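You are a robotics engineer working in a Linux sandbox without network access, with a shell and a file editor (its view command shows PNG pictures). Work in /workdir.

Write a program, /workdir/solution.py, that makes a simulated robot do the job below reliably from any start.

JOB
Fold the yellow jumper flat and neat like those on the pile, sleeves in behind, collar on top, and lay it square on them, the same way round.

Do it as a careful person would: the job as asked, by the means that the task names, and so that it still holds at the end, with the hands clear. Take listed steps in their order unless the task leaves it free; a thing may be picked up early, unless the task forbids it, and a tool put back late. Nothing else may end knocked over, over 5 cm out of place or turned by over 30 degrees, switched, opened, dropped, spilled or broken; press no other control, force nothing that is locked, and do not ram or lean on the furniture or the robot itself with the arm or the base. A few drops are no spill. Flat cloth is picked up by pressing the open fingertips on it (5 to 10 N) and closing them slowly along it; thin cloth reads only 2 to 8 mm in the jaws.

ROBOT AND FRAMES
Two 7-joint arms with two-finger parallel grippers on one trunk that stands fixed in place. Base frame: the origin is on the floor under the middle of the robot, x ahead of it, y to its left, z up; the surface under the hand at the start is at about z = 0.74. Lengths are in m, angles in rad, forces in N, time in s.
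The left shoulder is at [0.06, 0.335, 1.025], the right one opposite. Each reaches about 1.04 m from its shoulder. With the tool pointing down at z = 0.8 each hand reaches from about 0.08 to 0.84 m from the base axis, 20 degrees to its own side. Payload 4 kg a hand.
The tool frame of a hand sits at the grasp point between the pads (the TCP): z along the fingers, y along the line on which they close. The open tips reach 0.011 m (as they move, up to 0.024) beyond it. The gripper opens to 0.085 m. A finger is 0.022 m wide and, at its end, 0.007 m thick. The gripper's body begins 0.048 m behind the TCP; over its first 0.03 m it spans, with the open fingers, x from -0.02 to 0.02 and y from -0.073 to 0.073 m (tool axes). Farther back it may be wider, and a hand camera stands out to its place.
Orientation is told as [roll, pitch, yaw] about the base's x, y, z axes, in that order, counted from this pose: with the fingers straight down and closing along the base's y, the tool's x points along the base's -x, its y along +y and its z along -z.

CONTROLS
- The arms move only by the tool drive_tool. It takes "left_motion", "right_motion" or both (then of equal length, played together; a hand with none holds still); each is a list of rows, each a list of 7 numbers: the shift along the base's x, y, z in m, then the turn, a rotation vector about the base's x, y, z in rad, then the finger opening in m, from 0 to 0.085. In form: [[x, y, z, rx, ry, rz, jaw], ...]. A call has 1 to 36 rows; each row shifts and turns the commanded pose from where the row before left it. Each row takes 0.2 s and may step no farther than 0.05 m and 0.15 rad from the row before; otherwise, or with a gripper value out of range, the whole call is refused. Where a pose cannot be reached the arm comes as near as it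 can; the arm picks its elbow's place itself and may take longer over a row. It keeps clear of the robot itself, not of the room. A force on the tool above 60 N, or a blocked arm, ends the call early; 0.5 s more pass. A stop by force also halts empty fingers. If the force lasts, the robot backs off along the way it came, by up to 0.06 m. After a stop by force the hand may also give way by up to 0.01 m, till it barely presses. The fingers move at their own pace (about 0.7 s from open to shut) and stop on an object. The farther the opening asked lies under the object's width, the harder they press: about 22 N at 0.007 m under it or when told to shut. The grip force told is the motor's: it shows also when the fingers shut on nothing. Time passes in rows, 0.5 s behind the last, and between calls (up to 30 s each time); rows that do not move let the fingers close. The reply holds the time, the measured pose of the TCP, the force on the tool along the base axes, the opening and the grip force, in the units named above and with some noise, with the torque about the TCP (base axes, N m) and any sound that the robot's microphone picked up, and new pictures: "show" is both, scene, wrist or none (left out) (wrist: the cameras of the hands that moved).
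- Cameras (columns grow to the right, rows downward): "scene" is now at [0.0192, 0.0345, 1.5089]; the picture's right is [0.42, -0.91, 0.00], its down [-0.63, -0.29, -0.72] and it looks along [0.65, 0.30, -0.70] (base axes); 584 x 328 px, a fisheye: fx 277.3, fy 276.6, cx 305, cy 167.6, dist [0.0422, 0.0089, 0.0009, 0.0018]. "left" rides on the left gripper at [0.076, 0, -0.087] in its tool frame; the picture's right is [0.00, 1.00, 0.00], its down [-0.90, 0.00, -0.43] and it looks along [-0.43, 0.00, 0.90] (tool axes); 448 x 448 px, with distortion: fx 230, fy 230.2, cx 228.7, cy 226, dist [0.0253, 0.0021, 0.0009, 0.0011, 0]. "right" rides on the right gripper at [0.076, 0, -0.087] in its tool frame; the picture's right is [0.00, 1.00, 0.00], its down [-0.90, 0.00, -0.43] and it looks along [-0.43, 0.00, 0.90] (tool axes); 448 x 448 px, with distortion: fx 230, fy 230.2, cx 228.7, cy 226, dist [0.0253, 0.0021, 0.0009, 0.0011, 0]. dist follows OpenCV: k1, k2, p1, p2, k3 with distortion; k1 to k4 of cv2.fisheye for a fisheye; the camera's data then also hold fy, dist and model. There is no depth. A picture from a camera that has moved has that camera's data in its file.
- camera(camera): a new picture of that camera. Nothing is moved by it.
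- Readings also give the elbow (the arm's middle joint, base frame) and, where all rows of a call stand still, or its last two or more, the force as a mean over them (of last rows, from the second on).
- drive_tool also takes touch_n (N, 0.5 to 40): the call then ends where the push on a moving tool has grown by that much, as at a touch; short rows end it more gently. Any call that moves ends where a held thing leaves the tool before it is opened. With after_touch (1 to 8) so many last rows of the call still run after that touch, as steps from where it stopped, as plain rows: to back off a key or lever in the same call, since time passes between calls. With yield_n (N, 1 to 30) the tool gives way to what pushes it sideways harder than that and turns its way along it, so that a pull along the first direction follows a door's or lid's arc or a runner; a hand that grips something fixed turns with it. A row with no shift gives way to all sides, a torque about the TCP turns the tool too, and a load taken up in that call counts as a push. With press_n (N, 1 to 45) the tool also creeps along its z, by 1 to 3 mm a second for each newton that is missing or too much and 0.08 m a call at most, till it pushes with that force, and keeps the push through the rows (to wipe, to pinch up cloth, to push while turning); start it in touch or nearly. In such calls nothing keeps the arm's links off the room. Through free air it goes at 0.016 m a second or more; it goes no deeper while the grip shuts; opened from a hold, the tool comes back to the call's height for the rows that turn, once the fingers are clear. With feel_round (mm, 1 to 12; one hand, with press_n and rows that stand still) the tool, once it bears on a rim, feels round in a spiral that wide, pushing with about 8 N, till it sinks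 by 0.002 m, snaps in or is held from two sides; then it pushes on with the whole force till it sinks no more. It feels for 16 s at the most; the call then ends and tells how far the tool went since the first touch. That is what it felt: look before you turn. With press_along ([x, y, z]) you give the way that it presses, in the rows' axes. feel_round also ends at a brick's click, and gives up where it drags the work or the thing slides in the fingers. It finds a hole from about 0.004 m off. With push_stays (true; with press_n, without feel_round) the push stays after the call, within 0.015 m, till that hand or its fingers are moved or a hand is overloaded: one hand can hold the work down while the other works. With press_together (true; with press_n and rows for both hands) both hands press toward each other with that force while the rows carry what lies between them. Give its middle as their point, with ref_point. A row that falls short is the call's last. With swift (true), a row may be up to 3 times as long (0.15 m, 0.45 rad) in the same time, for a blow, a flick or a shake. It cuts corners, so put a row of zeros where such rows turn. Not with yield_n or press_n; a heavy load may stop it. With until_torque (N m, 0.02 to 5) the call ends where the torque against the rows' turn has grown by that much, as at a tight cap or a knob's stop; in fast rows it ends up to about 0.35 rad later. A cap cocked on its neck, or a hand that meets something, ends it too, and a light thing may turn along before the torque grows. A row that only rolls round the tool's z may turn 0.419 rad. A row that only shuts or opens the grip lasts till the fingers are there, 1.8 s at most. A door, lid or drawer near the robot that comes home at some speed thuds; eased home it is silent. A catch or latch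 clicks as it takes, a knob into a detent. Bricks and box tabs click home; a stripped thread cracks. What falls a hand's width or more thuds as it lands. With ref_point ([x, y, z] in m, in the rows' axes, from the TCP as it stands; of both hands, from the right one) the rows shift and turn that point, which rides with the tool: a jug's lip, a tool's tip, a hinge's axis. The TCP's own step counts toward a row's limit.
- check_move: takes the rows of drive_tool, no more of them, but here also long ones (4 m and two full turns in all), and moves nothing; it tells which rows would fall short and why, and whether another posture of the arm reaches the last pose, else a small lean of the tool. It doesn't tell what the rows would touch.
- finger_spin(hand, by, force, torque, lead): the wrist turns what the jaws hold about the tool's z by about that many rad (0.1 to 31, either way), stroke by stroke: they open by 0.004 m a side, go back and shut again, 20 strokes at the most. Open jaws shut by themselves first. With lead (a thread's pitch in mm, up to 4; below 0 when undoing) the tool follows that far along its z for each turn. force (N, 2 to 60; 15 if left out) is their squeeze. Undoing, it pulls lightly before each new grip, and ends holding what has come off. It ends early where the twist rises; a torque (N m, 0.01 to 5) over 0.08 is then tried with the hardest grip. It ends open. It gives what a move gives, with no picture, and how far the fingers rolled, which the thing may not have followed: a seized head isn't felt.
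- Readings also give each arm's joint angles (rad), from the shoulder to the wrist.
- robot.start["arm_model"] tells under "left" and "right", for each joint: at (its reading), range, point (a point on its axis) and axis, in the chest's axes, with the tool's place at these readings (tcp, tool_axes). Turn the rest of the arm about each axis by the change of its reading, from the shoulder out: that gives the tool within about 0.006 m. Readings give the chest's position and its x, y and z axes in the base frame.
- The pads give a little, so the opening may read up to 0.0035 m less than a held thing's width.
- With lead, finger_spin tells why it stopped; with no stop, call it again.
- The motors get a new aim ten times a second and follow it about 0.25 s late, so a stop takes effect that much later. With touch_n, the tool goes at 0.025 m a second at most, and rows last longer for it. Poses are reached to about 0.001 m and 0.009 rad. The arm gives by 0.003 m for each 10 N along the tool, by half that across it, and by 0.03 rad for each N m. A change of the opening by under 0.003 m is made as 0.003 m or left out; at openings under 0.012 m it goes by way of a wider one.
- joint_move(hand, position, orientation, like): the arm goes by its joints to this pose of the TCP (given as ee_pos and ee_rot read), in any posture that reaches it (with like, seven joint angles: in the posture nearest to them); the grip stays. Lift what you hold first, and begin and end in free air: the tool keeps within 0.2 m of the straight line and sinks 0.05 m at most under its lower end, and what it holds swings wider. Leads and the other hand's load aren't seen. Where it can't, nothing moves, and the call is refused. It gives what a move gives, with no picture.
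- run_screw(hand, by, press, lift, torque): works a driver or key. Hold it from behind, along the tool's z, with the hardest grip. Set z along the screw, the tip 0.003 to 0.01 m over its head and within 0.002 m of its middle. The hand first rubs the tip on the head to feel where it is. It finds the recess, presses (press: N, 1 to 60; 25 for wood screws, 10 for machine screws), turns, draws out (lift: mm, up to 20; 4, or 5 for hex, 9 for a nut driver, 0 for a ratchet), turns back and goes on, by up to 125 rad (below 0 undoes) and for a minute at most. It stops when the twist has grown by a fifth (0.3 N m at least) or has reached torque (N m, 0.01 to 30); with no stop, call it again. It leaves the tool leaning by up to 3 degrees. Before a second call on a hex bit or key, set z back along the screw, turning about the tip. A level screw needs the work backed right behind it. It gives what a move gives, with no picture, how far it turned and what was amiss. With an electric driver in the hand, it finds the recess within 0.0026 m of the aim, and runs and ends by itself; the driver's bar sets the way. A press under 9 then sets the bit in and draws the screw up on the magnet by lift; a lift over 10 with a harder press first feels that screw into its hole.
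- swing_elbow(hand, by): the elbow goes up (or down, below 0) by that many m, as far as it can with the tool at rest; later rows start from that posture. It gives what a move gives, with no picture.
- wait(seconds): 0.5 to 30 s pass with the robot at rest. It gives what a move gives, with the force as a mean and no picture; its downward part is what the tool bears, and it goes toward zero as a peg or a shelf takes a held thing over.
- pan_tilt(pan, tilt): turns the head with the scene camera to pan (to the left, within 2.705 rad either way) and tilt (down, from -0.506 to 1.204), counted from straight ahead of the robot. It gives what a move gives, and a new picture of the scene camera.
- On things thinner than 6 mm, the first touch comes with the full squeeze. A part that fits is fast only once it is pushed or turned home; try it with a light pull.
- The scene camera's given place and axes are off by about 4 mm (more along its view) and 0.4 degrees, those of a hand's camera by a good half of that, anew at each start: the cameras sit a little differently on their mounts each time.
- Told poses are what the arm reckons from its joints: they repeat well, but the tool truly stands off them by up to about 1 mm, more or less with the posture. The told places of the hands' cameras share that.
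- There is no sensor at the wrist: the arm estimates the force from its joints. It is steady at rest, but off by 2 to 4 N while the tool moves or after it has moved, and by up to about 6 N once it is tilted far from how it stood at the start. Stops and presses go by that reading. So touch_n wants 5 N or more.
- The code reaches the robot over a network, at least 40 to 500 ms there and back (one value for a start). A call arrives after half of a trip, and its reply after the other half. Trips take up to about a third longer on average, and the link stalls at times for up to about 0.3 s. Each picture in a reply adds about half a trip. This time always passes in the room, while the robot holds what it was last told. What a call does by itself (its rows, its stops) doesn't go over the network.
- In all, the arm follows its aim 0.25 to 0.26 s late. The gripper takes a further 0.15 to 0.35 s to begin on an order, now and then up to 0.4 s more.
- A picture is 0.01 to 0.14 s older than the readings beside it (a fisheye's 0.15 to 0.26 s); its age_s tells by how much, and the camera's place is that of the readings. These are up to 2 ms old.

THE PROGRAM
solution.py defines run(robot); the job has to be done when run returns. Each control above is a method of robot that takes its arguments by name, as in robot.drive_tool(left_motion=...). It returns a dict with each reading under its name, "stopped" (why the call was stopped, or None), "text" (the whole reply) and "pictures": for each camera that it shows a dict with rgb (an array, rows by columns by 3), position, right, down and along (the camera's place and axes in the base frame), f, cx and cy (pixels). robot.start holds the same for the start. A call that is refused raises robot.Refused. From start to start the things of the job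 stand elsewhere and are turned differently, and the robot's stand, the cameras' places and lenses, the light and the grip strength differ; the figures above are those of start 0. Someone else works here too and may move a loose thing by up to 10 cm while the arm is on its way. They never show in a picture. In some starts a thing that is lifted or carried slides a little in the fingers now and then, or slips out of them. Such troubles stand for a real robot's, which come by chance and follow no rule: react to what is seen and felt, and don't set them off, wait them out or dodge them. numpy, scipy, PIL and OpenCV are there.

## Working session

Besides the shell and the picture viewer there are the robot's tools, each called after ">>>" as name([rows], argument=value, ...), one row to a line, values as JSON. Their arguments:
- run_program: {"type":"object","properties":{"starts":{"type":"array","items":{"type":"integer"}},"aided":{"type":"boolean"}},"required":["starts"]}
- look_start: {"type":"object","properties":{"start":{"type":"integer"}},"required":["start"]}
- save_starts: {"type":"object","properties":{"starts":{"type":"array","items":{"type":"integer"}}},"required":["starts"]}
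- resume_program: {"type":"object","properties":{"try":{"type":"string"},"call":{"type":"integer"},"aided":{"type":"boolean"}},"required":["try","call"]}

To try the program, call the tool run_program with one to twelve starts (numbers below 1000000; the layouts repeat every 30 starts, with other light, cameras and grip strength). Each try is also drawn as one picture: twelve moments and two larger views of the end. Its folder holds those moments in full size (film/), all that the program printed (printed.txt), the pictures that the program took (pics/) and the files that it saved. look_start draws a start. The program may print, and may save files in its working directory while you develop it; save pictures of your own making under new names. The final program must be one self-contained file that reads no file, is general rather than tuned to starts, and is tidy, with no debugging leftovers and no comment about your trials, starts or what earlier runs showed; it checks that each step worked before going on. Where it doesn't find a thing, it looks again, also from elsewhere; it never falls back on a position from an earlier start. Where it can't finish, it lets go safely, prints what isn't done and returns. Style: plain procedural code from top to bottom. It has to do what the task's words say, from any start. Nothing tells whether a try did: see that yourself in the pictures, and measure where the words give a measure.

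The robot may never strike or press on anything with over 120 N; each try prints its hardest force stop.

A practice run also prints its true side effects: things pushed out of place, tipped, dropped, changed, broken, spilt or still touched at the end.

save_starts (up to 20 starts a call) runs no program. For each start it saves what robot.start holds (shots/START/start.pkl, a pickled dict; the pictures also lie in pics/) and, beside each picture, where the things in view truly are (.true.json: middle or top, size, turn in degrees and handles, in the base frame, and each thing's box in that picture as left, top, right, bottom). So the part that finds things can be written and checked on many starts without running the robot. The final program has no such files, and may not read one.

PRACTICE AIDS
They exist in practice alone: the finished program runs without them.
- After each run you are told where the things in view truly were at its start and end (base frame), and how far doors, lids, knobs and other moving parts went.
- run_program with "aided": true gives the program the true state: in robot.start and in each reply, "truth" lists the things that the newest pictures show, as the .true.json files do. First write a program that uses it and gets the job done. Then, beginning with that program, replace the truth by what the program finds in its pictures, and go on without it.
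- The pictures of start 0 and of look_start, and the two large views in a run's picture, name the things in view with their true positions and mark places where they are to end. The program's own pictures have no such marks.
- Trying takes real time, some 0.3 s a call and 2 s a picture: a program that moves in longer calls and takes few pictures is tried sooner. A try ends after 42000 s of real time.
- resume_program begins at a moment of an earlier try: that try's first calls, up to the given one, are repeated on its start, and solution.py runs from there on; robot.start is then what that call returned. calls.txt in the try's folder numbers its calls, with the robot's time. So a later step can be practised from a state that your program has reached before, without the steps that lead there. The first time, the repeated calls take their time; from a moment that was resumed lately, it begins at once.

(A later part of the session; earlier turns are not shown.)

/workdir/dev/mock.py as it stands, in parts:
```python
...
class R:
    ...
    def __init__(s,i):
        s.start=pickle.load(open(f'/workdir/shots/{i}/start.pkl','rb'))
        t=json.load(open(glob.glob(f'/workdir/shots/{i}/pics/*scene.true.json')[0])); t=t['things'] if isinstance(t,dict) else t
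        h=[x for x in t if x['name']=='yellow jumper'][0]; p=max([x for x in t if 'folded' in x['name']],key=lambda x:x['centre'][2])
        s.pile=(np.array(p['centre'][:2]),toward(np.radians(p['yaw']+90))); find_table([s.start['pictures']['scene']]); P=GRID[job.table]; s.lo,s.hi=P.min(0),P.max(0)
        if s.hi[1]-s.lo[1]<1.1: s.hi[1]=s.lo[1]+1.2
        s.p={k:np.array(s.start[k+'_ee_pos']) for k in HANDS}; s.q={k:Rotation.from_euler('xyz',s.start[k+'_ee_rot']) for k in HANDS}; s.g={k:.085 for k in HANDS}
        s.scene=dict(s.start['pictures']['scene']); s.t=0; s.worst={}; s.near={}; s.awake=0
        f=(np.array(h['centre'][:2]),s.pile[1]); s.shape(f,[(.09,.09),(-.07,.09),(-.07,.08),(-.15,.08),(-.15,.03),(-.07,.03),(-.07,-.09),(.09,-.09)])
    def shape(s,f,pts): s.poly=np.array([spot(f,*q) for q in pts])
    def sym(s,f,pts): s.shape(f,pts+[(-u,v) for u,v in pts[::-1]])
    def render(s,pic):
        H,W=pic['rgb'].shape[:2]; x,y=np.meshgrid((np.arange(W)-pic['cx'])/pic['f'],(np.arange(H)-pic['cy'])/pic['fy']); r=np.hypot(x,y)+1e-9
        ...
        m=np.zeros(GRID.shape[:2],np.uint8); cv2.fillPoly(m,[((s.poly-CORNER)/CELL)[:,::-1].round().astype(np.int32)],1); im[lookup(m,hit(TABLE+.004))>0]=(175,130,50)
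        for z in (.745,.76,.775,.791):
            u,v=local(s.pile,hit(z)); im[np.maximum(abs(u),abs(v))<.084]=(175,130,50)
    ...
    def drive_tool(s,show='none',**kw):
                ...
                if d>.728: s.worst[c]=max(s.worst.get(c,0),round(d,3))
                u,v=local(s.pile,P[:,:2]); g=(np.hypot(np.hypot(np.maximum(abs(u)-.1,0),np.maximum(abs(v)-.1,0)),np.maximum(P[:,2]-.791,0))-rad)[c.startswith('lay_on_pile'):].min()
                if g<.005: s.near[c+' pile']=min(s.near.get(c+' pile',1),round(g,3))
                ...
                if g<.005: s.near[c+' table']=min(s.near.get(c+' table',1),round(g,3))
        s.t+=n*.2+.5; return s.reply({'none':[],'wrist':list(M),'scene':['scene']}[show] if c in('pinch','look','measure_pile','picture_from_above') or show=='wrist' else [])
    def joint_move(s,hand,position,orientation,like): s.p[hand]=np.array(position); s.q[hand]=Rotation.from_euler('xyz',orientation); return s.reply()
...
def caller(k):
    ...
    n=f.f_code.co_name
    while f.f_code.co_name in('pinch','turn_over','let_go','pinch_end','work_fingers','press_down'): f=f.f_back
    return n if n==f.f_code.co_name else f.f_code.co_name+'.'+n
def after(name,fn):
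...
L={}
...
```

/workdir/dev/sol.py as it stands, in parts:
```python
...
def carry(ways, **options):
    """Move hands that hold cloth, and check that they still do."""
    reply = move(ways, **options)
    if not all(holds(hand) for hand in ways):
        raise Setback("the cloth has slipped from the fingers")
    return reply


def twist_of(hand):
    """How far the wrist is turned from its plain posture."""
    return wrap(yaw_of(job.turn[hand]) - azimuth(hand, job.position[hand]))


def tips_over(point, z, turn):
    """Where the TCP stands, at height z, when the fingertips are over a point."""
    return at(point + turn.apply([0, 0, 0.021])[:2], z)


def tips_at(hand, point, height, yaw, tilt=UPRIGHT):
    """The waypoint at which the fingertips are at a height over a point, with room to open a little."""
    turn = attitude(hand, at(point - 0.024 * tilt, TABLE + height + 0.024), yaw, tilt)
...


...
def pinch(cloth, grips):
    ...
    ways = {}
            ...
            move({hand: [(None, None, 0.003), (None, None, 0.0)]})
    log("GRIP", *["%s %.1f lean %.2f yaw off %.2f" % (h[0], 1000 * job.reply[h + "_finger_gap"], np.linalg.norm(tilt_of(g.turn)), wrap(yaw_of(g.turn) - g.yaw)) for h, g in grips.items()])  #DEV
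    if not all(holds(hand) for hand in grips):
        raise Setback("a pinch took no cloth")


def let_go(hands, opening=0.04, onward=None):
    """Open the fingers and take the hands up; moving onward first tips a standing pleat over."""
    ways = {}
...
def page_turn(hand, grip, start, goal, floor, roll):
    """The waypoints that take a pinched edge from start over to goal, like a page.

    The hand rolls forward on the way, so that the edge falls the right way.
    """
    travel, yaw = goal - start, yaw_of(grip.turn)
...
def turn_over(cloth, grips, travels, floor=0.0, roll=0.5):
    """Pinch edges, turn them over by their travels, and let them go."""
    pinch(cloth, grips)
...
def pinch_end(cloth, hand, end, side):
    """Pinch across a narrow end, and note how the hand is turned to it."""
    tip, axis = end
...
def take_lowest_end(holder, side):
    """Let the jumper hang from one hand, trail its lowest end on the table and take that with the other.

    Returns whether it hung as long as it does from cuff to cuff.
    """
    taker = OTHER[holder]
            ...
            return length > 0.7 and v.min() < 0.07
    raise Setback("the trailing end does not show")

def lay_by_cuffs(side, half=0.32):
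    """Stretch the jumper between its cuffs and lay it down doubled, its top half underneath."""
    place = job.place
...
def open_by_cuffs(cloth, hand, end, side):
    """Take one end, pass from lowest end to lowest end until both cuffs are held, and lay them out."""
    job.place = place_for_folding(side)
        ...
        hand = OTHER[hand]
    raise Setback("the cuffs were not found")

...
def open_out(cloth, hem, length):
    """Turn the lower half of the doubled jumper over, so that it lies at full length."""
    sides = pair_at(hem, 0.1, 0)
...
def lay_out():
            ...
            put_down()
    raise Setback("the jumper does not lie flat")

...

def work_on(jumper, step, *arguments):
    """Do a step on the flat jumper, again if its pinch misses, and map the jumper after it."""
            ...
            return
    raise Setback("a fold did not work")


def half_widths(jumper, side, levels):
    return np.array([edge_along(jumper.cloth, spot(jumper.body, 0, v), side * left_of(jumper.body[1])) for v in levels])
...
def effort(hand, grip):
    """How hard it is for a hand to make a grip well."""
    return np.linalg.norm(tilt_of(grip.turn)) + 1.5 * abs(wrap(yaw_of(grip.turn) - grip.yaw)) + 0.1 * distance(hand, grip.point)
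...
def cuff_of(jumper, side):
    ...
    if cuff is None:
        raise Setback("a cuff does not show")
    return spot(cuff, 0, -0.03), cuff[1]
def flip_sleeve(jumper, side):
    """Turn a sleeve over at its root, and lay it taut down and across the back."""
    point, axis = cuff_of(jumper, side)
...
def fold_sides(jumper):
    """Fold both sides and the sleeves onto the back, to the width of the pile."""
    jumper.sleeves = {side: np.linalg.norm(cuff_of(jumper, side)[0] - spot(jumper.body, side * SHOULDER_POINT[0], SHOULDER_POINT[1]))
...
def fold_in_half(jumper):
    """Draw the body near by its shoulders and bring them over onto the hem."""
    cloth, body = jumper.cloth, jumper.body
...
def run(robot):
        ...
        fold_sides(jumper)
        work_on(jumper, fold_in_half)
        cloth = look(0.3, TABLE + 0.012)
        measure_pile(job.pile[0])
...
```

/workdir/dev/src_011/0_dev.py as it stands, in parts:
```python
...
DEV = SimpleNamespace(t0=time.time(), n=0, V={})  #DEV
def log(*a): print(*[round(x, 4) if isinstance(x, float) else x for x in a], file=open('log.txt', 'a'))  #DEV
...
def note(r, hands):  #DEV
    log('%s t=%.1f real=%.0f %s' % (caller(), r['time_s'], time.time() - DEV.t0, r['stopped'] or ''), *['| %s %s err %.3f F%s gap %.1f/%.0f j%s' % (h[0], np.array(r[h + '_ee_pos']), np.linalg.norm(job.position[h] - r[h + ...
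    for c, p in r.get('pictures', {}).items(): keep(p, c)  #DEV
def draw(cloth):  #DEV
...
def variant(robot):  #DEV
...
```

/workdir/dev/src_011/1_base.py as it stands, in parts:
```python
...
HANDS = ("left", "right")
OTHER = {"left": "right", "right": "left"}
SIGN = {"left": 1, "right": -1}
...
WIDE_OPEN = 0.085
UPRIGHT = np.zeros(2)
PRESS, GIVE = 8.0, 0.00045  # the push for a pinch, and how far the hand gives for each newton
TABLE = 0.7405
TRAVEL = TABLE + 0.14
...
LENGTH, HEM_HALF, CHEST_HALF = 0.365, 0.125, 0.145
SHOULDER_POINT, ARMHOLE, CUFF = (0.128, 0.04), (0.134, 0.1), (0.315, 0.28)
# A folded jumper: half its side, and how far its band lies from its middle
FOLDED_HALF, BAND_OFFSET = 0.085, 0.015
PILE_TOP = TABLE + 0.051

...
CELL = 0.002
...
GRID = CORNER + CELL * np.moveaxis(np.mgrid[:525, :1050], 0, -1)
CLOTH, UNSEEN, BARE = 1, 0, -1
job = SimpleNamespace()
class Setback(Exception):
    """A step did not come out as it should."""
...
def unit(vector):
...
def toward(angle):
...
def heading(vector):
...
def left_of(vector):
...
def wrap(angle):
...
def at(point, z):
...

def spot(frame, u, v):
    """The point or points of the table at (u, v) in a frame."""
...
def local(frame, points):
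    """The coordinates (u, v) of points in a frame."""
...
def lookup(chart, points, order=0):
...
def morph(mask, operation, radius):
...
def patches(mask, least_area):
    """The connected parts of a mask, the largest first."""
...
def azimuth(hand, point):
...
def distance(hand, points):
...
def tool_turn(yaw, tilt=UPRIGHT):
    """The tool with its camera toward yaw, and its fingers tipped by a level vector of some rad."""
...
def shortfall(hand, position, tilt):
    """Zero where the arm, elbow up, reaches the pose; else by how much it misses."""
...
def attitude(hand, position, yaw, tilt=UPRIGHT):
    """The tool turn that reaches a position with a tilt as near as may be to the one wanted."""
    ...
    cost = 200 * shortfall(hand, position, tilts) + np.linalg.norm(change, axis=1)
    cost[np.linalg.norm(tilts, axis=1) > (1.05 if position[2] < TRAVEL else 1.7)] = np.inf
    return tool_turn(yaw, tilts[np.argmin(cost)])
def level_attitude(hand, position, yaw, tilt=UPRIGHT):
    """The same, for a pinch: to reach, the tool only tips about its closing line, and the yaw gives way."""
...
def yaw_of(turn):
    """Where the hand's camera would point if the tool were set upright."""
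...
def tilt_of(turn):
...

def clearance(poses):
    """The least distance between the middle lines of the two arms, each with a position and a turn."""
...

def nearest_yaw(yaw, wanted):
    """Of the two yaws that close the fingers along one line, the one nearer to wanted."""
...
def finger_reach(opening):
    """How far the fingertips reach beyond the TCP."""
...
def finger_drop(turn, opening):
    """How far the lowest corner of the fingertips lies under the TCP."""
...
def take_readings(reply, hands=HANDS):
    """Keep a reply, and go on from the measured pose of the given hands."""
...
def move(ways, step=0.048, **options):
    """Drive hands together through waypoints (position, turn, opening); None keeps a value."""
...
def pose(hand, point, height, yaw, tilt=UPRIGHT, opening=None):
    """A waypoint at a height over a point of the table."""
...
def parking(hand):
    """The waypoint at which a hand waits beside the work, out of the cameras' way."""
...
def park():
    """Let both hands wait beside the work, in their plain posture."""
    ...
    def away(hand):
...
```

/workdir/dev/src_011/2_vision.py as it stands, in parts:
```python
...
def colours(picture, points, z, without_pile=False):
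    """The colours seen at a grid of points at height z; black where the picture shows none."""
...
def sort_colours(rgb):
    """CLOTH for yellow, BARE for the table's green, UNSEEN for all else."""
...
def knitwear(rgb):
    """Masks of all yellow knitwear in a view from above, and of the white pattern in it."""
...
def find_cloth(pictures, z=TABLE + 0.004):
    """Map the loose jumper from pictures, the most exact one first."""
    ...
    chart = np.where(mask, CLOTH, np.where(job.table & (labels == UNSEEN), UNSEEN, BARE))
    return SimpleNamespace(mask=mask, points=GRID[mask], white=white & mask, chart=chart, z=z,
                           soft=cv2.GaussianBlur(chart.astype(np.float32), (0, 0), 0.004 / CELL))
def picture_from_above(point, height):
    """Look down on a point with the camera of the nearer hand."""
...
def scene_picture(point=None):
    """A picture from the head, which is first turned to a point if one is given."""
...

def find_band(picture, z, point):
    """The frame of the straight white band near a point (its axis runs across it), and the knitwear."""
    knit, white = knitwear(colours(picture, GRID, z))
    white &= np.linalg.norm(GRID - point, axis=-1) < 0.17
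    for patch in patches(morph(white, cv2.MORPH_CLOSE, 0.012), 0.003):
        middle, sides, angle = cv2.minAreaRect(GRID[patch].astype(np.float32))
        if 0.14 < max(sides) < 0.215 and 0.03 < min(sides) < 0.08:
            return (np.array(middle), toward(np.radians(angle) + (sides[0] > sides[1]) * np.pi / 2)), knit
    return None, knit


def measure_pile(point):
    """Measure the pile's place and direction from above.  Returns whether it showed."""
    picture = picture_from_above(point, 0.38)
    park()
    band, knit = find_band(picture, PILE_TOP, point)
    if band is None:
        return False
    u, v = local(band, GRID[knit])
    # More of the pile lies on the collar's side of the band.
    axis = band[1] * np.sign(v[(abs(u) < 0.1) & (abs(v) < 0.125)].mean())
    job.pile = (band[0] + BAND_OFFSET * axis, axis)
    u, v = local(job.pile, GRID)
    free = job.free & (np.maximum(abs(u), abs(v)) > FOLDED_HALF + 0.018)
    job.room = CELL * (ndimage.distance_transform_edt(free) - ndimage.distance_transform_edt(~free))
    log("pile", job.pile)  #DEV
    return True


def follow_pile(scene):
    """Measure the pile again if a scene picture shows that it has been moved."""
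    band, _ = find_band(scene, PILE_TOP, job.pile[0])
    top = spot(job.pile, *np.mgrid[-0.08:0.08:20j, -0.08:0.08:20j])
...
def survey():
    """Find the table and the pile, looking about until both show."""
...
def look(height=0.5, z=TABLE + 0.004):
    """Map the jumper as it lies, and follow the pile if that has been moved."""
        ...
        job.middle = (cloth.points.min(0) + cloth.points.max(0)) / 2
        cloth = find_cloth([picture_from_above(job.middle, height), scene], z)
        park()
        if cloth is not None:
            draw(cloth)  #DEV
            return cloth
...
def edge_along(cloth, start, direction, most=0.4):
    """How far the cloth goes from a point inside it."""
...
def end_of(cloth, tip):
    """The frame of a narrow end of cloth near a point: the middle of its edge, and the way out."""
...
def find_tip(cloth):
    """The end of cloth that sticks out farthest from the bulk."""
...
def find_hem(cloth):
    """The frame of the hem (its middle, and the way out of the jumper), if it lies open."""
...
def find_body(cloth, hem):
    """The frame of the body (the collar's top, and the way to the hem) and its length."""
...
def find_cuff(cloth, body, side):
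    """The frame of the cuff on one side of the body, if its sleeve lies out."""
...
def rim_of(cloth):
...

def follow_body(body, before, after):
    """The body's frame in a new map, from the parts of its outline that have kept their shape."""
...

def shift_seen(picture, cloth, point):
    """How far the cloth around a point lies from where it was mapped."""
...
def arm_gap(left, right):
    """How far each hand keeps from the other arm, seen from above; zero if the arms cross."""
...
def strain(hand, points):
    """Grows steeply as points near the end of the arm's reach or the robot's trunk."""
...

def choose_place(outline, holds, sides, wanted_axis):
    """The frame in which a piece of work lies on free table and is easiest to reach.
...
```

```bash
cd /workdir/dev; python3 - <<'EOF'
import re
def sub(path, old, new):
    s=open(path).read(); assert s.count(old)==1,(path,old[:60],s.count(old)); open(path,'w').write(s.replace(old,new))
def between(path, a, b, new):
    s=open(path).read(); i=s.index(a); j=s.index(b,i) if b else len(s); open(path,'w').write(s[:i]+new+s[j:])
B,V,S='src/1_base.py','src/2_vision.py','src/3_steps.py'
sub(B,'''SHOULDER_POINT, ARMHOLE, CUFF = (0.128, 0.04), (0.134, 0.1), (0.315, 0.28)
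''','''SHOULDER_POINT, ARMHOLE = (0.128, 0.04), (0.134, 0.11)
CUFF, RAISED_CUFF, SLEEVE = (0.315, 0.28), (0.345, 0.14), 0.265
''')
sub(B,'FOLDED_HALF, BAND_OFFSET = 0.085, 0.015\nPILE_TOP = TABLE + 0.051','FOLDED_HALF, BAND_OFFSET = 0.085, 0.016\nPILE_HEIGHT = 0.051\nPILE_TOP = TABLE + PILE_HEIGHT')
sub(B,'''def spot(frame, u, v):''','''def turned(vector, angle):
    return np.cos(angle) * vector + np.sin(angle) * left_of(vector)


def angle_between(first, second):
    return wrap(heading(second) - heading(first))


def spot(frame, u, v):''')
sub(B,'''(1.05 if position[2] < TRAVEL else 1.7)''','''np.interp(position[2], [TABLE + 0.05, TRAVEL], [1.05, 1.7])''')

between(V,'def find_band(','def follow_pile(','''def find_band(picture, z, point):
    """The frame of the straight white band near a point (its axis runs across it), and the knitwear around it."""
    knit, white = knitwear(colours(picture, GRID, z))
    white &= np.linalg.norm(GRID - point, axis=-1) < 0.17
    for patch in patches(morph(white, cv2.MORPH_CLOSE, 0.012), 0.003):
        points = GRID[ndimage.binary_fill_holes(patch)]
        spreads, axes = np.linalg.eigh(np.cov(points.T))
        width, length = np.sqrt(12 * spreads)
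        if 0.13 < length < 0.215 and 0.035 < width < 0.085:
            around = max(patches(knit, 0), key=lambda part: (part & patch).sum())
            return (points.mean(0), axes[:, 0]), GRID[around]
    return None, None


def measure_pile(point):
    """Measure the pile's place and direction from above.  Returns whether it showed."""
    band, knit = find_band(picture_from_above(point, 0.38), PILE_TOP, point)
    park()
    if band is None:
        return False
    u, v = local(band, knit)
    # More of the pile lies on the collar's side of the band.
    axis = band[1] * np.sign(v[(abs(u) < 0.1) & (abs(v) < 0.125)].mean())
    job.pile = (band[0] + BAND_OFFSET * axis, axis)
    u, v = local(job.pile, GRID)
    free = job.free & (np.maximum(abs(u), abs(v)) > FOLDED_HALF + 0.018)
    job.room = CELL * (ndimage.distance_transform_edt(free) - ndimage.distance_transform_edt(~free))
    log("pile", job.pile)  #DEV
    return True


''')
sub(V,'''        cloth = find_cloth([picture_from_above(job.middle, height), scene], z)
        park()
        if cloth is not None:
''','''        picture = picture_from_above(job.middle, height)
        park()
        cloth = find_cloth([picture, scene], z)
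        if cloth is not None:
''')
sub(V,'''white=white & mask, chart=chart, z=z,''','''white=white & mask, picture=pictures[0], z=z,
                           chart=chart,  #DEV''')
between(V,'def follow_body(','def shift_seen(','''def follow_body(body, outline, cloth, reach):
    """The body's frame in a new map, from the parts of an earlier outline (u, v) that have kept their shape."""
    u, v = (values[abs(outline[0]) < CHEST_HALF + 0.01] for values in outline)
    weights = np.where((abs(u) < 0.06) & (v < 0.03), 4.0, 1.0)  # the collar counts most
    closeness = np.exp(-(CELL * ndimage.distance_transform_edt(~rim_of(cloth)) / 0.005) ** 2)

    def frame_of(change):
        axis = turned(body[1], change[2] / 0.15)
        return spot(body, change[0], LENGTH / 2 + change[1]) - LENGTH / 2 * axis, axis

    def misfit(change):
        fit = np.average(lookup(closeness, spot(frame_of(change), u, v), 1), weights=weights)
        return 0.064 * np.linalg.norm(change) / reach - fit

    change = optimize.brute(misfit, [(-reach, reach)] * 3, Ns=int(4 + reach / 0.0032), finish=None)
    change = optimize.fmin(misfit, change, initial_simplex=change + np.eye(4, 3) * 0.002, disp=False)
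    log("body", *frame_of(change), "moved", change, -misfit(change))  #DEV
    return frame_of(change), -misfit(change)


def measure_packet(cloth, axis):
    """The frame of the folded jumper's middle, its length, and the (u, v) and angle of its band."""
    slopes = np.gradient(cv2.GaussianBlur(cloth.mask.astype(np.float32), (0, 0), 0.006 / CELL))
    normals = slopes[0] + 1j * slopes[1]
    squareness = (abs(normals) * np.exp(4j * (np.angle(normals) - heading(axis)))).sum()
    frame = (cloth.points.mean(0), turned(axis, np.angle(squareness) / 4))
    low, high = np.percentile(local(frame, cloth.points), [0.5, 99.5], axis=1)
    frame, size = (spot(frame, *(low + high) / 2), frame[1]), high - low + CELL
    band, _ = find_band(cloth.picture, cloth.z, frame[0])
    fill = len(cloth.points) * CELL ** 2 / size.prod()
    log("packet", frame, size, "fill", fill, band and (np.array(local(frame, band[0])), angle_between(frame[1], band[1])))  #DEV
    if band is None or abs(size - 2 * FOLDED_HALF).max() > 0.033 or fill < 0.83 or abs(band[1] @ frame[1]) < 0.97:
        raise Setback("the packet is not neat")
    slant = wrap(2 * angle_between(frame[1], band[1])) / 2
    return SimpleNamespace(frame=frame, length=size[1], band=np.array(local(frame, band[0])), slant=slant)


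''')
between(V,'def choose_place(',None,'''def footprint(outline):
    """Points (u, v) all over a shape that is given by its half width at several v."""
    halves, levels = np.array(outline).T
    return [(share * np.interp(v, levels, halves), v)
            for v in np.r_[levels, np.linspace(levels[0], levels[-1], 9)[1:-1]] for share in (-1, -0.5, 0, 0.5, 1)]


def room_for(frames, covered):
    """How far the covered points keep from the pile, other things and the table's edge."""
    return np.min([lookup(job.room, spot(frames, u, v)) for u, v in covered], 0)


def choose_place(covered, holds, wanted_axis):
    """The cost and the frame of the place where a piece of work lies free and is easiest to reach.

    holds lists the pairs of points (u, v) that the left and the right hand go to,
    with None for a hand that stays away.
    """
    origins = GRID[::6, ::6][job.table[::6, ::6]]
    options = []
    for angle in np.arange(0, 2 * np.pi, np.pi / 24):
        frames = (origins, toward(angle))
        room = room_for(frames, covered)
        cost = (np.maximum(0.045 - room, 0) / 0.03) ** 2 + (np.maximum(0.01 - room, 0) / 0.01) ** 2
        cost += 0.6 * (1 - frames[1] @ wanted_axis) + 0.3 * np.linalg.norm(origins - job.middle, axis=1)
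        for pair in holds:
            points = {hand: spot(frames, *uv) for hand, uv in zip(HANDS, pair) if uv}
            cost += sum(strain(hand, point) for hand, point in points.items())
            if len(points) == 2:
                cost += (np.maximum(0.13 - arm_gap(*points.values()), 0) / 0.03) ** 2
        options.append((cost.min(), (origins[np.argmin(cost)], frames[1])))
    log("place", min(options, key=lambda option: option[0]))  #DEV
    return min(options, key=lambda option: option[0])


def place_for_trail(taker):
    """From the spot where the lowest end comes down, toward the hand that holds the jumper."""
    holds = [((0, 0.0), None), (None, (0, 0.02)), (None, (0, -0.03)), ((0, 0.02), (0, 0.34))]
    return choose_place(footprint([(0.05, -0.05), (0.07, 0.1), (0.1, 0.33)]), [pair[::SIGN[taker]] for pair in holds],
                        np.array([0, -SIGN[taker]]))[1]


def place_for_folding(side):
    """The frame for the flat jumper, from the collar to the hem, and the (u, v) of each hand's cuff.

    Where room is short, one sleeve is laid straight out.
    """
    options = []
    for cuffs in ((CUFF, CUFF), (CUFF, RAISED_CUFF), (RAISED_CUFF, CUFF)):
        covered = footprint([(0.125, -0.06), (CHEST_HALF, 0.15), (HEM_HALF, LENGTH)])
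        for sign, cuff in zip((side, -side), cuffs):
            sleeve = (np.array(ARMHOLE), unit(np.subtract(cuff, ARMHOLE)))
            covered += [spot(sleeve, u, v) * [sign, 1] for u, v in footprint([(0.05, 0), (0.025, SLEEVE)])]
        holds = [cuffs] + [(uv, uv) for uv in ((0.32, -0.08), (0.1, -0.03), (0.1, 0.35), (0.066, 0.04))]
        holds = [((side * left[0], left[1]), (-side * right[0], right[1])) for left, right in holds]
        cost, frame = choose_place(covered, holds, job.pile[1])
        options.append((cost + DEV.V.get("raise", 0.8) * (RAISED_CUFF in cuffs), frame, dict(zip(HANDS, holds[0]))))
    return min(options, key=lambda option: option[0])[1:]


def handier_place(frame, half_length, holds):
    """Where to slide folded cloth so that the hands reach it well; None if they already do.

    frame lies in its middle.  holds lists (v, reach) for points on both of its sides.
    """
    covered = [(u, v) for u in (-FOLDED_HALF, 0, FOLDED_HALF) for v in np.linspace(-half_length, half_length, 5)]
    shifts = 0.015 * np.mgrid[-30:31, -30:31].reshape(2, -1).T
    sides, margin = pair_at(frame, 0.065, 0), min(0.02, room_for((frame[0][None], frame[1]), covered)[0])
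    options = []
    for turn in 0.1 * np.arange(-9, 10):
        frames = (frame[0] + shifts, turned(frame[1], turn))
        cost = 0.4 * np.linalg.norm(shifts, axis=1) + 0.1 * abs(turn) + 0.2 * (1 - frames[1] @ job.pile[1])
        for share in (0.2, 0.4, 0.6, 0.8, 1):
            room = room_for((frame[0] + share * shifts, turned(frame[1], share * turn)), covered)
            cost += 50 * np.maximum(margin - room, 0)
        for v, reach in holds:
            points = {hand: spot(frames, side * 0.065, v) for hand, side in sides.items()}
            cost += 5 * sum(np.maximum(distance(hand, point) - reach, 0) + np.maximum(0.32 - distance(hand, point), 0)
                            for hand, point in points.items())
            cost += 5 * np.maximum(0.09 - arm_gap(points["left"], points["right"]), 0)
        options.append((cost.min(), (frames[0][np.argmin(cost)], frames[1])))
        if turn == 0:
            staying = cost[len(shifts) // 2]
    cost, goal = min(options, key=lambda option: option[0])
    log("handier", frame, goal, staying, cost)  #DEV
    return goal if cost < staying - 0.15 else None


def pair_at(frame, u, v):
    """For each hand, the side of the frame on which it works when both work at u and v."""
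    side = max((1, -1), key=lambda s: arm_gap(spot(frame, s * u, v), spot(frame, -s * u, v)))
    return {hand: side * SIGN[hand] for hand in HANDS}


''')
EOF
cat > src/3_steps.py <<'EOF'
# ---------------------------------------------------------------- handling cloth

def holds(hand):
    return job.reply[hand + "_finger_gap"] > 0.0008


def carry(ways, **options):
    """Move hands that hold cloth, and check that they still do."""
    reply = move(ways, **options)
    if not all(holds(hand) for hand in ways):
        raise Setback("the cloth has slipped from the fingers")
    return reply


def twist_of(hand):
    """How far the wrist is turned from its plain posture."""
    return wrap(yaw_of(job.turn[hand]) - azimuth(hand, job.position[hand]))


def tips_over(point, z, turn):
    """Where the TCP stands, at height z, when the fingertips are over a point."""
    return at(point + turn.apply([0, 0, 0.021])[:2], z)


def tips_at(hand, point, height, yaw, tilt=UPRIGHT):
    """The waypoint at which the fingertips are at a height over a point, with room to open a little."""
    turn = attitude(hand, at(point - 0.024 * tilt, TABLE + height + 0.024), yaw, tilt)
    return tips_over(point, TABLE + height + finger_drop(turn, 0.024), turn), turn, None


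def plan_grip(hand, point, line, opening, one_sided=True, dip=0.03, yaw=None, floor=0.0):
    """A pinch at a point, floor over the table, that closes along a line.

    The finger that starts farther along the line is tipped lower by the angle dip.
    In a one-sided pinch it sweeps the cloth up to the other one, which stays on the point.
    """
    yaw = nearest_yaw(heading(line) + np.pi / 2, azimuth(hand, point) if yaw is None else yaw)
    turn = level_attitude(hand, at(point + one_sided * line * opening / 2, TABLE + floor + 0.05), yaw, -dip * line)
    closing = turn.apply([0, 1, 0])[:2]
    return SimpleNamespace(point=point, line=line, turn=turn, opening=opening, yaw=yaw, floor=floor, tilt=UPRIGHT,
                           sweep=one_sided * np.sign(closing @ line) * closing * opening / 2)


def effort(hand, grip):
    """How hard it is for a hand to make a grip well."""
    swing = abs(wrap(yaw_of(grip.turn) - grip.yaw))
    return np.linalg.norm(tilt_of(grip.turn)) + 1.5 * swing + 0.1 * distance(hand, grip.point)


def hover(grips):
    """Bring the opened hands over their grips.  Returns the readings there, with close pictures."""
    ways = {}
    for hand, grip in grips.items():
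        above = tips_over(grip.point + grip.sweep, TABLE + grip.floor + 0.07, grip.turn)
        high = above + [0, 0, 0.07]
        halfway = (job.position[hand] + high) / 2
        twist = (twist_of(hand) + wrap(yaw_of(grip.turn) - azimuth(hand, above))) / 2
        ways[hand] = [(halfway, attitude(hand, halfway, azimuth(hand, halfway) + twist), grip.opening),
                      (high, grip.turn, None), (above, None, None)]
    return move(ways, show="wrist")


def press_on(grips, force, idle):
    """Set the open fingertips on the cloth, and push with a force over the idle readings."""
    ways = {}
    for hand, grip in grips.items():
        z = TABLE + grip.floor + finger_drop(grip.turn, grip.opening) - force * GIVE + 0.001
        ways[hand] = [(tips_over(grip.point + grip.sweep, z + gap, grip.turn), grip.turn, None) for gap in (0.015, 0, 0)]
    move(ways)
    for _ in range(4):
        missing = {hand: force + idle[hand + "_force"][2] - job.reply[hand + "_force"][2] for hand in grips}
        if max(map(abs, missing.values())) < 2.2:
            break
        move({hand: [(job.position[hand] - [0, 0, GIVE * missing[hand]], None, None)] for hand in grips})


def close_on(grips):
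    """Close pressed fingers slowly along the cloth, and take the push off."""
    ways = {}
    for hand, grip in grips.items():
        # The tips reach out as they close, and they begin a row later than the arm.
        shares = np.linspace(1, 0, 4)
        lifts = finger_reach(grip.opening * shares) - finger_reach(grip.opening)
        ways[hand] = [(job.position[hand] + at(grip.sweep * (shares[arm] - 1), lifts[arm]), None, grip.opening * shares[jaws])
                      for jaws, arm in ((1, 0), (2, 1), (3, 2), (3, 3), (3, 3))]
    move(ways)
    move({hand: [(job.position[hand] + [0, 0, 0.008], None, None)] for hand in grips}, show=DEV.show)
    for hand in grips:
        if job.reply[hand + "_finger_force"] < 10 and job.reply[hand + "_finger_gap"] > 0.0045:
            move({hand: [(None, None, 0.003), (None, None, 0.0)]})
    log("GRIP", *["%s %.1f lean %.2f yaw off %.2f" % (h[0], 1000 * job.reply[h + "_finger_gap"], np.linalg.norm(tilt_of(g.turn)), wrap(yaw_of(g.turn) - g.yaw)) for h, g in grips.items()])  #DEV


def pinch(grips, cloth=None):
    """Pinch up cloth by the planned grips; with its map, their points are put right from close by."""
    idle = hover(grips)
    for hand, grip in grips.items() if cloth else ():
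        grip.point = grip.point + shift_seen(idle["pictures"][hand], cloth, grip.point)
    for force in (PRESS, PRESS + 1, PRESS + 2):
        press_on(grips, force, idle)
        close_on(grips)
        grips = {hand: grip for hand, grip in grips.items() if not holds(hand)}
        if not grips:
            return
        move({hand: [(job.position[hand] + [0, 0, 0.02], None, None)] + [(None, None, grip.opening)] * 3
              for hand, grip in grips.items()})
        for grip in grips.values():
            grip.point = grip.point - 0.004 * grip.line
            grip.turn = tool_turn(yaw_of(grip.turn), tilt_of(grip.turn) - 0.06 * grip.line)
    raise Setback("a pinch took no cloth")


def let_go(hands, opening=0.04, onward=None):
    """Open the fingers and take the hands up; moving onward first tips a standing pleat over."""
    ways = {}
    for hand in hands:
        point, height, turn = job.position[hand][:2], job.position[hand][2] - TABLE, job.turn[hand]
        ahead = onward[hand] if onward else np.zeros(2)
        ways[hand] = [(None, None, opening), (None, None, None), (None, None, None)]
        ways[hand] += [pose(hand, point + far * ahead, height + up, yaw_of(turn), tilt_of(turn))
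                       for far, up in ((0.016, 0.004), (0.028, 0.014), (0.028, 0.05), (0.02, max(0.15 - height, 0.07)))]
    move(ways)


def page_turn(hand, grip, start, goal, floor, roll=0.5):
    """The waypoints that take a pinched edge from start over to goal, like a page.

    The hand rolls forward on the way, so that the edge falls the right way.
    """
    travel, yaw = goal - start, yaw_of(grip.turn)
    way = []
    for angle in (0.6, 1.2, 1.8, 2.4, np.pi):
        share = (1 - np.cos(angle)) / 2
        height = 0.005 + floor * share + 0.4 * np.linalg.norm(travel) * np.sin(angle)
        way.append(tips_at(hand, start + share * travel, height, yaw + 2 * share * wrap(grip.yaw - yaw),
                           grip.tilt - roll * share * unit(travel)))
    return way


def turn_over(cloth, grips, travels, floor=0.0, roll=0.5):
    """Pinch edges, turn them over by their travels, and let them go."""
    pinch(grips, cloth)
    carry({hand: page_turn(hand, grip, grip.point, grip.point + travels[hand], floor, roll)
           for hand, grip in grips.items()})
    let_go(list(grips), 0.022, {hand: unit(travel) for hand, travel in travels.items()})


def slide(frame, goal, floor=0.0):
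    """Press open fingertips on the middle of folded cloth, and slide it from its frame to another."""
    turn, middle = angle_between(frame[1], goal[1]), (frame[0] + goal[0]) / 2
    hand = min(HANDS, key=lambda h: max(distance(h, frame[0]), distance(h, goal[0])))
    yaw = azimuth(hand, middle) - turn / 2
    grip = plan_grip(hand, frame[0], left_of(toward(yaw)), 0.08, False, 0.0, yaw, floor + 0.008)
    press_on({hand: grip}, DEV.V.get("push", 5.0), hover({hand: grip}))
    z, way = job.position[hand][2] - finger_drop(grip.turn, grip.opening), []
    for share in np.linspace(0.2, 1, 5):
        point = frame[0] + share * (goal[0] - frame[0])
        held = level_attitude(hand, at(point, z + 0.04), yaw_of(grip.turn) + share * turn)
        way.append((tips_over(point, z + finger_drop(held, grip.opening), held), held, None))
    move({hand: way}, step=0.015, show=DEV.show)
    move({hand: [(job.position[hand] + [0, 0, up], None, None) for up in (0.02, 0.06)]})
    job.middle = goal[0]


def put_down():
    """Lower onto free table whatever is still held, and let go."""
    holding = [hand for hand in HANDS if job.opening[hand] == 0 and holds(hand)]
    high = [hand for hand in holding if job.position[hand][2] > TABLE + 0.09]
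    high = sorted(high, key=lambda hand: -job.position[hand][2])[:1]
    for hand in HANDS:
        if hand not in high and job.opening[hand] < WIDE_OPEN:
            let_go([hand], 0.03)
            move({hand: [parking(hand)]})
    for hand in high:
        free = GRID[job.room > min(0.2, job.room.max() - 0.02)]
        here = job.position[hand][:2]
        point = free[np.argmin(np.linalg.norm(free - here, axis=1) + sum(strain(h, free) for h in HANDS) / 4
                               + strain(hand, free))]
        yaw = azimuth(hand, point)
        move({hand: [pose(hand, here, 0.5, azimuth(hand, here)), pose(hand, point, 0.6, yaw), pose(hand, point, 0.08, yaw)]})
        let_go([hand], WIDE_OPEN)
        job.middle = point


def recover(setback):
    """Tell what went wrong, and get the hands free."""
    print(setback)
    log("SETBACK", setback)  #DEV
    for _ in range(3):
        try:
            return put_down()
        except Setback as hindrance:
            print(hindrance)
            log("SETBACK again", hindrance)  #DEV


# ---------------------------------------------------------------- opening the jumper

def pinch_end(cloth, hand, end, side):
    """Pinch across a narrow end, and note how the hand is turned to it."""
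    tip, axis = end
    most = 0.9 * (distance(hand, tip) < 0.68)
    yaw = azimuth(hand, tip) + np.clip(wrap(heading(side * axis) - azimuth(hand, tip)), -most, most)
    pinch({hand: plan_grip(hand, spot(end, 0, -0.02), left_of(axis), 0.056, False, 0.0, yaw)}, cloth)
    job.end_yaw[hand] = yaw_of(job.turn[hand]) - heading(axis)


def take_lowest_end(holder, side):
    """Let the jumper hang from one hand, trail its lowest end on the table and take that with the other.

    Returns whether it hung as long as it does from cuff to cuff.
    """
    taker = OTHER[holder]
    trail = place_for_trail(taker)
    start, over = job.position[holder][:2], spot(trail, 0, 0.02)
    yaw = azimuth(holder, over)
    carry({holder: [pose(holder, start, max(job.position[holder][2] - TABLE, 0.15), yaw_of(job.turn[holder])),
                    pose(holder, (start + over) / 2, 0.32, yaw), pose(holder, over, 0.45, yaw)]})
    for length in (0.72, 0.5):
        ahead = [spot(trail, 0, v) for v in (0.02, 0.02, 0.02, 0.04, 0.2, 0.34)]
        heights = length + np.array([-0.17, -0.06, 0.05, -0.01, -0.13, -0.26])
        way = [pose(holder, point, height, azimuth(holder, point)) for point, height in zip(ahead, heights)]
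        carry({holder: way[:3]}, step=0.03)
        carry({holder: way[3:]})
        cloth = find_cloth([scene_picture(trail[0])])
        u, v = local(trail, cloth.points) if cloth else np.ones((2, 1))
        v = v + (abs(u) > 0.15)
        log("trail", length, v.min())  #DEV
        if v.min() < 0.2:
            pinch_end(cloth, taker, end_of(cloth, cloth.points[np.argmin(v)]), side)
            return length > 0.7 and v.min() < 0.08
    raise Setback("the trailing end does not show")


def lay_by_cuffs(side):
    """Stretch the jumper between its cuffs and lay it down doubled, its top half underneath."""
    place, cuffs = place_for_folding(side)
    log("cuffs", place, cuffs)  #DEV
    free = all(room_for((place[0][None], place[1]), [(s * CUFF[0], v)])[0] > 0.02 for s in (1, -1) for v in (0.2, 0.28))
    path = [(0.22, 0.05, 0.42), (0.32, -0.08, 0.42), (0.32, -0.08, 0.335), (0.32, 0.14, 0.14),
            (0.32, 0.25, 0.06) if free else (0.32, 0.215, 0.1)]
    ways = {}
    for hand in HANDS:
        sign, here, cuff = side * SIGN[hand], job.position[hand], spot(place, *cuffs[hand])
        along_sleeve = heading(cuff - spot(place, sign * ARMHOLE[0], ARMHOLE[1]))
        twist = np.clip(wrap(along_sleeve + job.end_yaw[hand] - azimuth(hand, cuff)), -2.0, 2.0)
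        ways[hand] = [pose(hand, here[:2], max(here[2] - TABLE, 0.2), yaw_of(job.turn[hand]))]
        for (u, v, height), turn in zip(path, [(twist_of(hand) + twist) / 2] + [twist] * 4):
            point = spot(place, sign * u, v)
            ways[hand].append(pose(hand, point, height, azimuth(hand, point) + turn))
        heights = (0.02, 0.004) if free else (0.06, 0.004)
        ways[hand] += [tips_at(hand, cuff, height, azimuth(hand, cuff) + twist) for height in heights]
    carry({hand: way[:3] for hand, way in ways.items()}, show=DEV.scene)
    carry({hand: way[3:] for hand, way in ways.items()})
    let_go(HANDS, 0.04)
    job.middle = spot(place, 0, 0.12)


def open_by_cuffs(cloth, hand, end):
    """Take one end, pass from lowest end to lowest end until both cuffs are held, and lay them out."""
    side = 1 if job.pile[1] @ unit(job.pile[0]) > 0 else -1
    pinch_end(cloth, hand, end, side)
    for _ in range(4):
        if take_lowest_end(hand, side):
            return lay_by_cuffs(side)
        move({hand: [pose(hand, job.position[hand][:2], 0.12, yaw_of(job.turn[hand]))]})
        move({hand: [(None, None, WIDE_OPEN), (None, None, None), (None, None, None), parking(hand)]})
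        hand = OTHER[hand]
    raise Setback("the cuffs were not found")


def open_out(cloth, hem, length):
    """Turn the lower half of the doubled jumper over, so that it lies at full length."""
    grips, travels = {}, {}
    for hand, side in pair_at(hem, 0.1, 0).items():
        point = spot(hem, side * 0.106, -0.026)
        grips[hand], travels[hand] = plan_grip(hand, point, hem[1], 0.038), spot(hem, side * 0.111, -2 * length) - point
        grips[hand].tilt = -0.04 * side * left_of(hem[1])
    turn_over(cloth, grips, travels, roll=0.3)


def lay_out():
    """Bring the jumper to lie flat and face down with its sleeves out.  Returns what is known of it."""
    laid = opened = False
    for _ in range(10):
        try:
            cloth = look()
            hem = find_hem(cloth)
            if hem is not None:
                body, length = find_body(cloth, hem)
                log("body", body, length, "white", cloth.white.sum() * CELL ** 2)  #DEV
                doubled = length < 0.26
                sleeves = all(find_cuff(cloth, (spot(hem, 0, -0.06), -hem[1]) if doubled else body, s) for s in (1, -1))
                if sleeves and cloth.white.sum() * CELL ** 2 < 0.002:
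                    if length > 0.33:
                        return SimpleNamespace(cloth=cloth, body=body, length=length)
                    if doubled and not opened:
                        open_out(cloth, hem, length)
                        opened = True
                        continue
            end = find_tip(cloth)
            hand = "left" if end[0][1] > cloth.points[:, 1].mean() else "right"
            if DEV.V.pop("swap", 0): hand = OTHER[hand]  #DEV
            if laid:
                # It has come down the wrong way round, so the hands change cuffs.
                ends = [end, end_of(cloth, cloth.points[np.argmax(np.linalg.norm(cloth.points - end[0], axis=1))])]
                hand, end = min(zip((OTHER[hand], hand), ends), key=lambda pair: distance(pair[0], pair[1][0]))
            if distance(hand, end[0]) > 0.92:
                hand = OTHER[hand]
            laid = opened = False
            open_by_cuffs(cloth, hand, end)
            laid = True
        except Setback as setback:
            recover(setback)
    raise Setback("the jumper does not lie flat")


# ---------------------------------------------------------------- folding

def work_on(jumper, step, *arguments):
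    """Do a step on the flat jumper, again if it goes wrong, and map the jumper after it."""
    for _ in range(3):
        outline = local(jumper.body, GRID[rim_of(jumper.cloth)])
        try:
            step(jumper, *arguments)
            done = True
        except Setback as setback:
            recover(setback)
            done = False
        jumper.cloth = look(0.42)
        body, fit = follow_body(jumper.body, outline, jumper.cloth, 0.016)
        if fit < 0.55:
            body, fit = follow_body(jumper.body, outline, jumper.cloth, 0.11)
        if fit < 0.4:
            raise Setback("the jumper has lost its shape")
        jumper.body = body
        if done:
            return
    raise Setback("a fold did not work")


def half_widths(jumper, side, levels):
    outward = side * left_of(jumper.body[1])
    return np.array([edge_along(jumper.cloth, spot(jumper.body, 0, v), outward) for v in levels])


def fold_line(v):
    """Where a side is folded at v; the fold bulges out beyond that between the grips."""
    return np.interp(v, [ARMHOLE[1], LENGTH], [FOLDED_HALF - 0.006, FOLDED_HALF - 0.01])


def fold_flap(jumper, side, v):
    """Fold a side in by its edge at v."""
    outward, edge = side * left_of(jumper.body[1]), half_widths(jumper, side, [v])[0]
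    u = min(edge, CHEST_HALF) - (0.022 if edge < CHEST_HALF + 0.02 else 0.028)
    grips = {hand: plan_grip(hand, spot(jumper.body, side * u, v), outward, 0.036) for hand in HANDS}
    hand = min(HANDS, key=lambda h: effort(h, grips[h]))
    turn_over(jumper.cloth, {hand: grips[hand]}, {hand: -2 * max(u - fold_line(v), 0.005) * outward}, floor=0.001)


def trim_side(jumper, side, first, allowed):
    """Fold a side in, from v = first down, where it is wider than allowed.  Returns whether it was."""
    levels = np.arange(first, jumper.length - 0.02, 0.01)
    widths = half_widths(jumper, side, levels)
    log("side", side, 1000 * widths[::2])  #DEV
    if widths.max() > allowed:
        widest = np.average(levels, weights=np.maximum(widths - widths.max() + 0.012, 0))
        work_on(jumper, fold_flap, side, min(widest, jumper.length - 0.035))
    return widths.max() > allowed


def flip_sleeve(jumper, side):
    """Turn a sleeve over at its root, and lay it taut down and across the back."""
    cuff = find_cuff(jumper.cloth, jumper.body, side)
    if cuff is None:
        raise Setback("a cuff does not show")
    point, axis = spot(cuff, 0, -0.03), cuff[1]
    root = (spot(jumper.body, side * (2 * fold_line(0) - SHOULDER_POINT[0]), SHOULDER_POINT[1]), jumper.body[1])
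    radius, across, down = 0.7 * SLEEVE, 0.068, 0.965 * SLEEVE
    path = [(radius * np.cos(angle), 0.61 * SLEEVE, 0.9 * radius * np.sin(angle)) for angle in (0.6, 1.2, 1.8, 2.35)]
    path += [(-1.5 * across, down - 0.04, 0.06), (-across, down, 0.007)]
    goal = spot(root, -side * across, down)
    ahead = unit(goal - root[0])
    swing = angle_between(-axis, ahead)
    grips = {hand: plan_grip(hand, point, axis, 0.044, yaw=azimuth(hand, goal) - swing / 2) for hand in HANDS}
    hand = min(HANDS, key=lambda h: effort(h, grips[h]) + strain(h, goal))
    log("sleeve", side, np.array(local(jumper.body, point)), hand, swing)  #DEV
    pinch({hand: grips[hand]}, jumper.cloth)
    yaw = yaw_of(job.turn[hand])
    carry({hand: [tips_at(hand, point, 0.05, yaw, tilt_of(job.turn[hand]))]
           + [tips_at(hand, spot(root, side * u, v), height, yaw + share * swing, -0.4 * share ** 2 * ahead)
              for (u, v, height), share in zip(path, (0.1, 0.25, 0.4, 0.6, 0.85, 1))]})
    let_go([hand], 0.024, {hand: ahead})


def fold_sides(jumper):
    """Fold both sides and the sleeves onto the back, to the width of the pile."""
    for side in (1, -1):
        work_on(jumper, fold_flap, side, ARMHOLE[1])
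        if trim_side(jumper, side, 0.23, FOLDED_HALF + 0.006):
            trim_side(jumper, side, 0.23, FOLDED_HALF + 0.014)
    for side in (1, -1):
        work_on(jumper, flip_sleeve, side)
    for side in (1, -1):
        trim_side(jumper, side, 0.06, FOLDED_HALF + 0.02)


def middle_of(jumper):
    return spot(jumper.body, 0, LENGTH / 2), jumper.body[1]


def slide_body(jumper, goal):
    slide(middle_of(jumper), goal)
    jumper.body = (spot(goal, 0, -LENGTH / 2), goal[1])


def fold_in_half(jumper):
    """Draw the body near by its shoulders and bring them over onto the hem."""
    cloth, middle, axis = jumper.cloth, middle_of(jumper), jumper.body[1]
    top, hem = (np.median([edge_along(cloth, spot(middle, u, 0), s * axis) for u in (-0.04, 0, 0.04)]) for s in (-1, 1))
    if abs(top + hem - LENGTH) > 0.03 or np.percentile(abs(local(middle, cloth.points)[0]), 99) > FOLDED_HALF + 0.025:
        raise Setback("the sides are not folded neatly")
    corners = [edge_along(cloth, spot(middle, 0, hem - 0.025), s * left_of(axis)) for s in (1, -1)]
    off_middle = np.clip((corners[0] - corners[1]) / 2, -0.01, 0.01)
    grips, travels, inward = {}, {}, {}
    for hand, side in pair_at(jumper.body, 0.06, 0).items():
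        v = 0.027 - edge_along(cloth, spot(middle, side * 0.058, 0), -axis)
        grips[hand] = plan_grip(hand, spot(middle, side * 0.058, v), -axis, 0.038, dip=DEV.V.get("dip", 0.13))
        travels[hand] = spot(middle, off_middle + side * 0.062, hem - top - v + 0.01) - grips[hand].point
        inward[hand] = -side * left_of(axis)
    # The hands keep apart by leaning outward; the more so if both cameras stand between them.
    facing = {hand: toward(grips[hand].yaw) @ inward[hand] > 0 for hand in HANDS}
    for hand in HANDS:
        grips[hand].tilt = (0.36 if all(facing.values()) else 0.25) * inward[hand]

    def trouble(draw):
        crease = spot(middle, np.array([-FOLDED_HALF, FOLDED_HALF]), -draw)
        return 0.3 * draw + 100 * np.maximum(0.025 - lookup(job.room, crease), 0).sum() + sum(
            shortfall(hand, at(grip.point + share * travels[hand] - draw * axis, TABLE + 0.04), grip.tilt - 0.5 * share * axis)
            for hand, grip in grips.items() for share in (0, 1))

    draw = min(np.arange(0, 0.2, 0.02), key=trouble)
    log("top", top, "hem", hem, np.array(corners), "draw", draw, facing)  #DEV
    first = max(HANDS, key=lambda hand: facing[hand] + distance(hand, grips[hand].point))
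    pinch({first: grips[first]}, cloth)
    carry({first: [tips_at(first, grips[first].point, 0.012, yaw_of(job.turn[first]), 2 * grips[first].tilt)]})
    pinch({OTHER[first]: grips[OTHER[first]]}, cloth)
    ways = {}
    for hand, grip in grips.items():
        start = grip.point - draw * axis
        ways[hand] = [tips_at(hand, point, 0.012, yaw_of(grip.turn), grip.tilt) for point in (grip.point, start)]
        ways[hand] += page_turn(hand, grip, start, start + travels[hand], 0.006)
    carry(ways, show=DEV.scene)
    let_go(HANDS, 0.024, {hand: axis for hand in HANDS})
    job.middle = spot(middle, 0, hem / 2 - draw)


def fold_to_packet(jumper):
    """Bring the narrow body to where both hands reach it, and fold it in half."""
    goal = handier_place(middle_of(jumper), LENGTH / 2, [(-0.14, 0.74), (0.1, 0.86)])
    if goal is not None and DEV.V.get("strip", 1):
        work_on(jumper, slide_body, goal)
    work_on(jumper, fold_in_half)


# ---------------------------------------------------------------- onto the pile

def lift_packet(cloth, packet, dip):
    """Take the packet by both sides of its collar end, and check that the hem comes up too."""
    frame, axis, half = packet.frame, packet.frame[1], packet.length / 2
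    sides, grips = pair_at(frame, 0.06, half), {}
    for hand, side in sides.items():
        start, outward = spot(frame, 0, half - 0.045), side * left_of(axis)
        point = start + (edge_along(cloth, start, outward) - 0.019) * outward
        grips[hand] = plan_grip(hand, point, outward, 0.042, False, dip)
        grips[hand].tilt = -dip * outward
    pinch(grips, cloth)
    lifted = carry({hand: [tips_at(hand, grip.point - 0.04 * axis, 0.06, yaw_of(grip.turn), grip.tilt + 0.15 * axis)]
                    for hand, grip in grips.items()}, show="wrist")
    for hand, grip in grips.items():
        u, v = np.mgrid[-0.03:0:8j, 0.028:0.04:4j]
        corner = grip.point + spot((np.zeros(2), axis), sides[hand] * u, v)
        left = (sort_colours(colours(lifted["pictures"][hand], corner, TABLE + 0.003)) == CLOTH).mean()
        log("hem left", hand, left)  #DEV
        if left > 0.5:
            move({h: [tips_at(h, g.point, 0.008, yaw_of(g.turn), g.tilt)] for h, g in grips.items()})
            raise Setback("the hem has stayed on the table")
    return grips


def lay_on_pile(packet, grips):
    """Carry the hanging packet over, set its fold on the pile's edge and lay it down toward the collar."""
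    turn = angle_between(packet.frame[1], job.pile[1])
    places = {hand: local(packet.frame, grip.point) for hand, grip in grips.items()}
    # The less the hands are pitched, the farther the packet hangs out behind them.
    for back, pitch in ((0.075, 0.7), (0.06, 0.5), (0.045, 0.2), (0.03, 0.0), (0.015, 0.0)):
        if max(distance(hand, spot(job.pile, u, -back)) for hand, (u, v) in places.items()) < 1.02:
            break
    ways = {}
    for hand, grip in grips.items():
        u, v = places[hand]
        hanging, yaw = PILE_HEIGHT + v + packet.length / 2 - 0.025 * (0.7 - pitch), yaw_of(grip.turn)
        u -= 0.001 * np.sign(u)
        ways[hand] = [tips_at(hand, spot(packet.frame, u, v - 0.08), hanging + 0.04, yaw, grip.tilt + pitch * packet.frame[1])]
        u += DEV.V.get("off", 0)  #DEV
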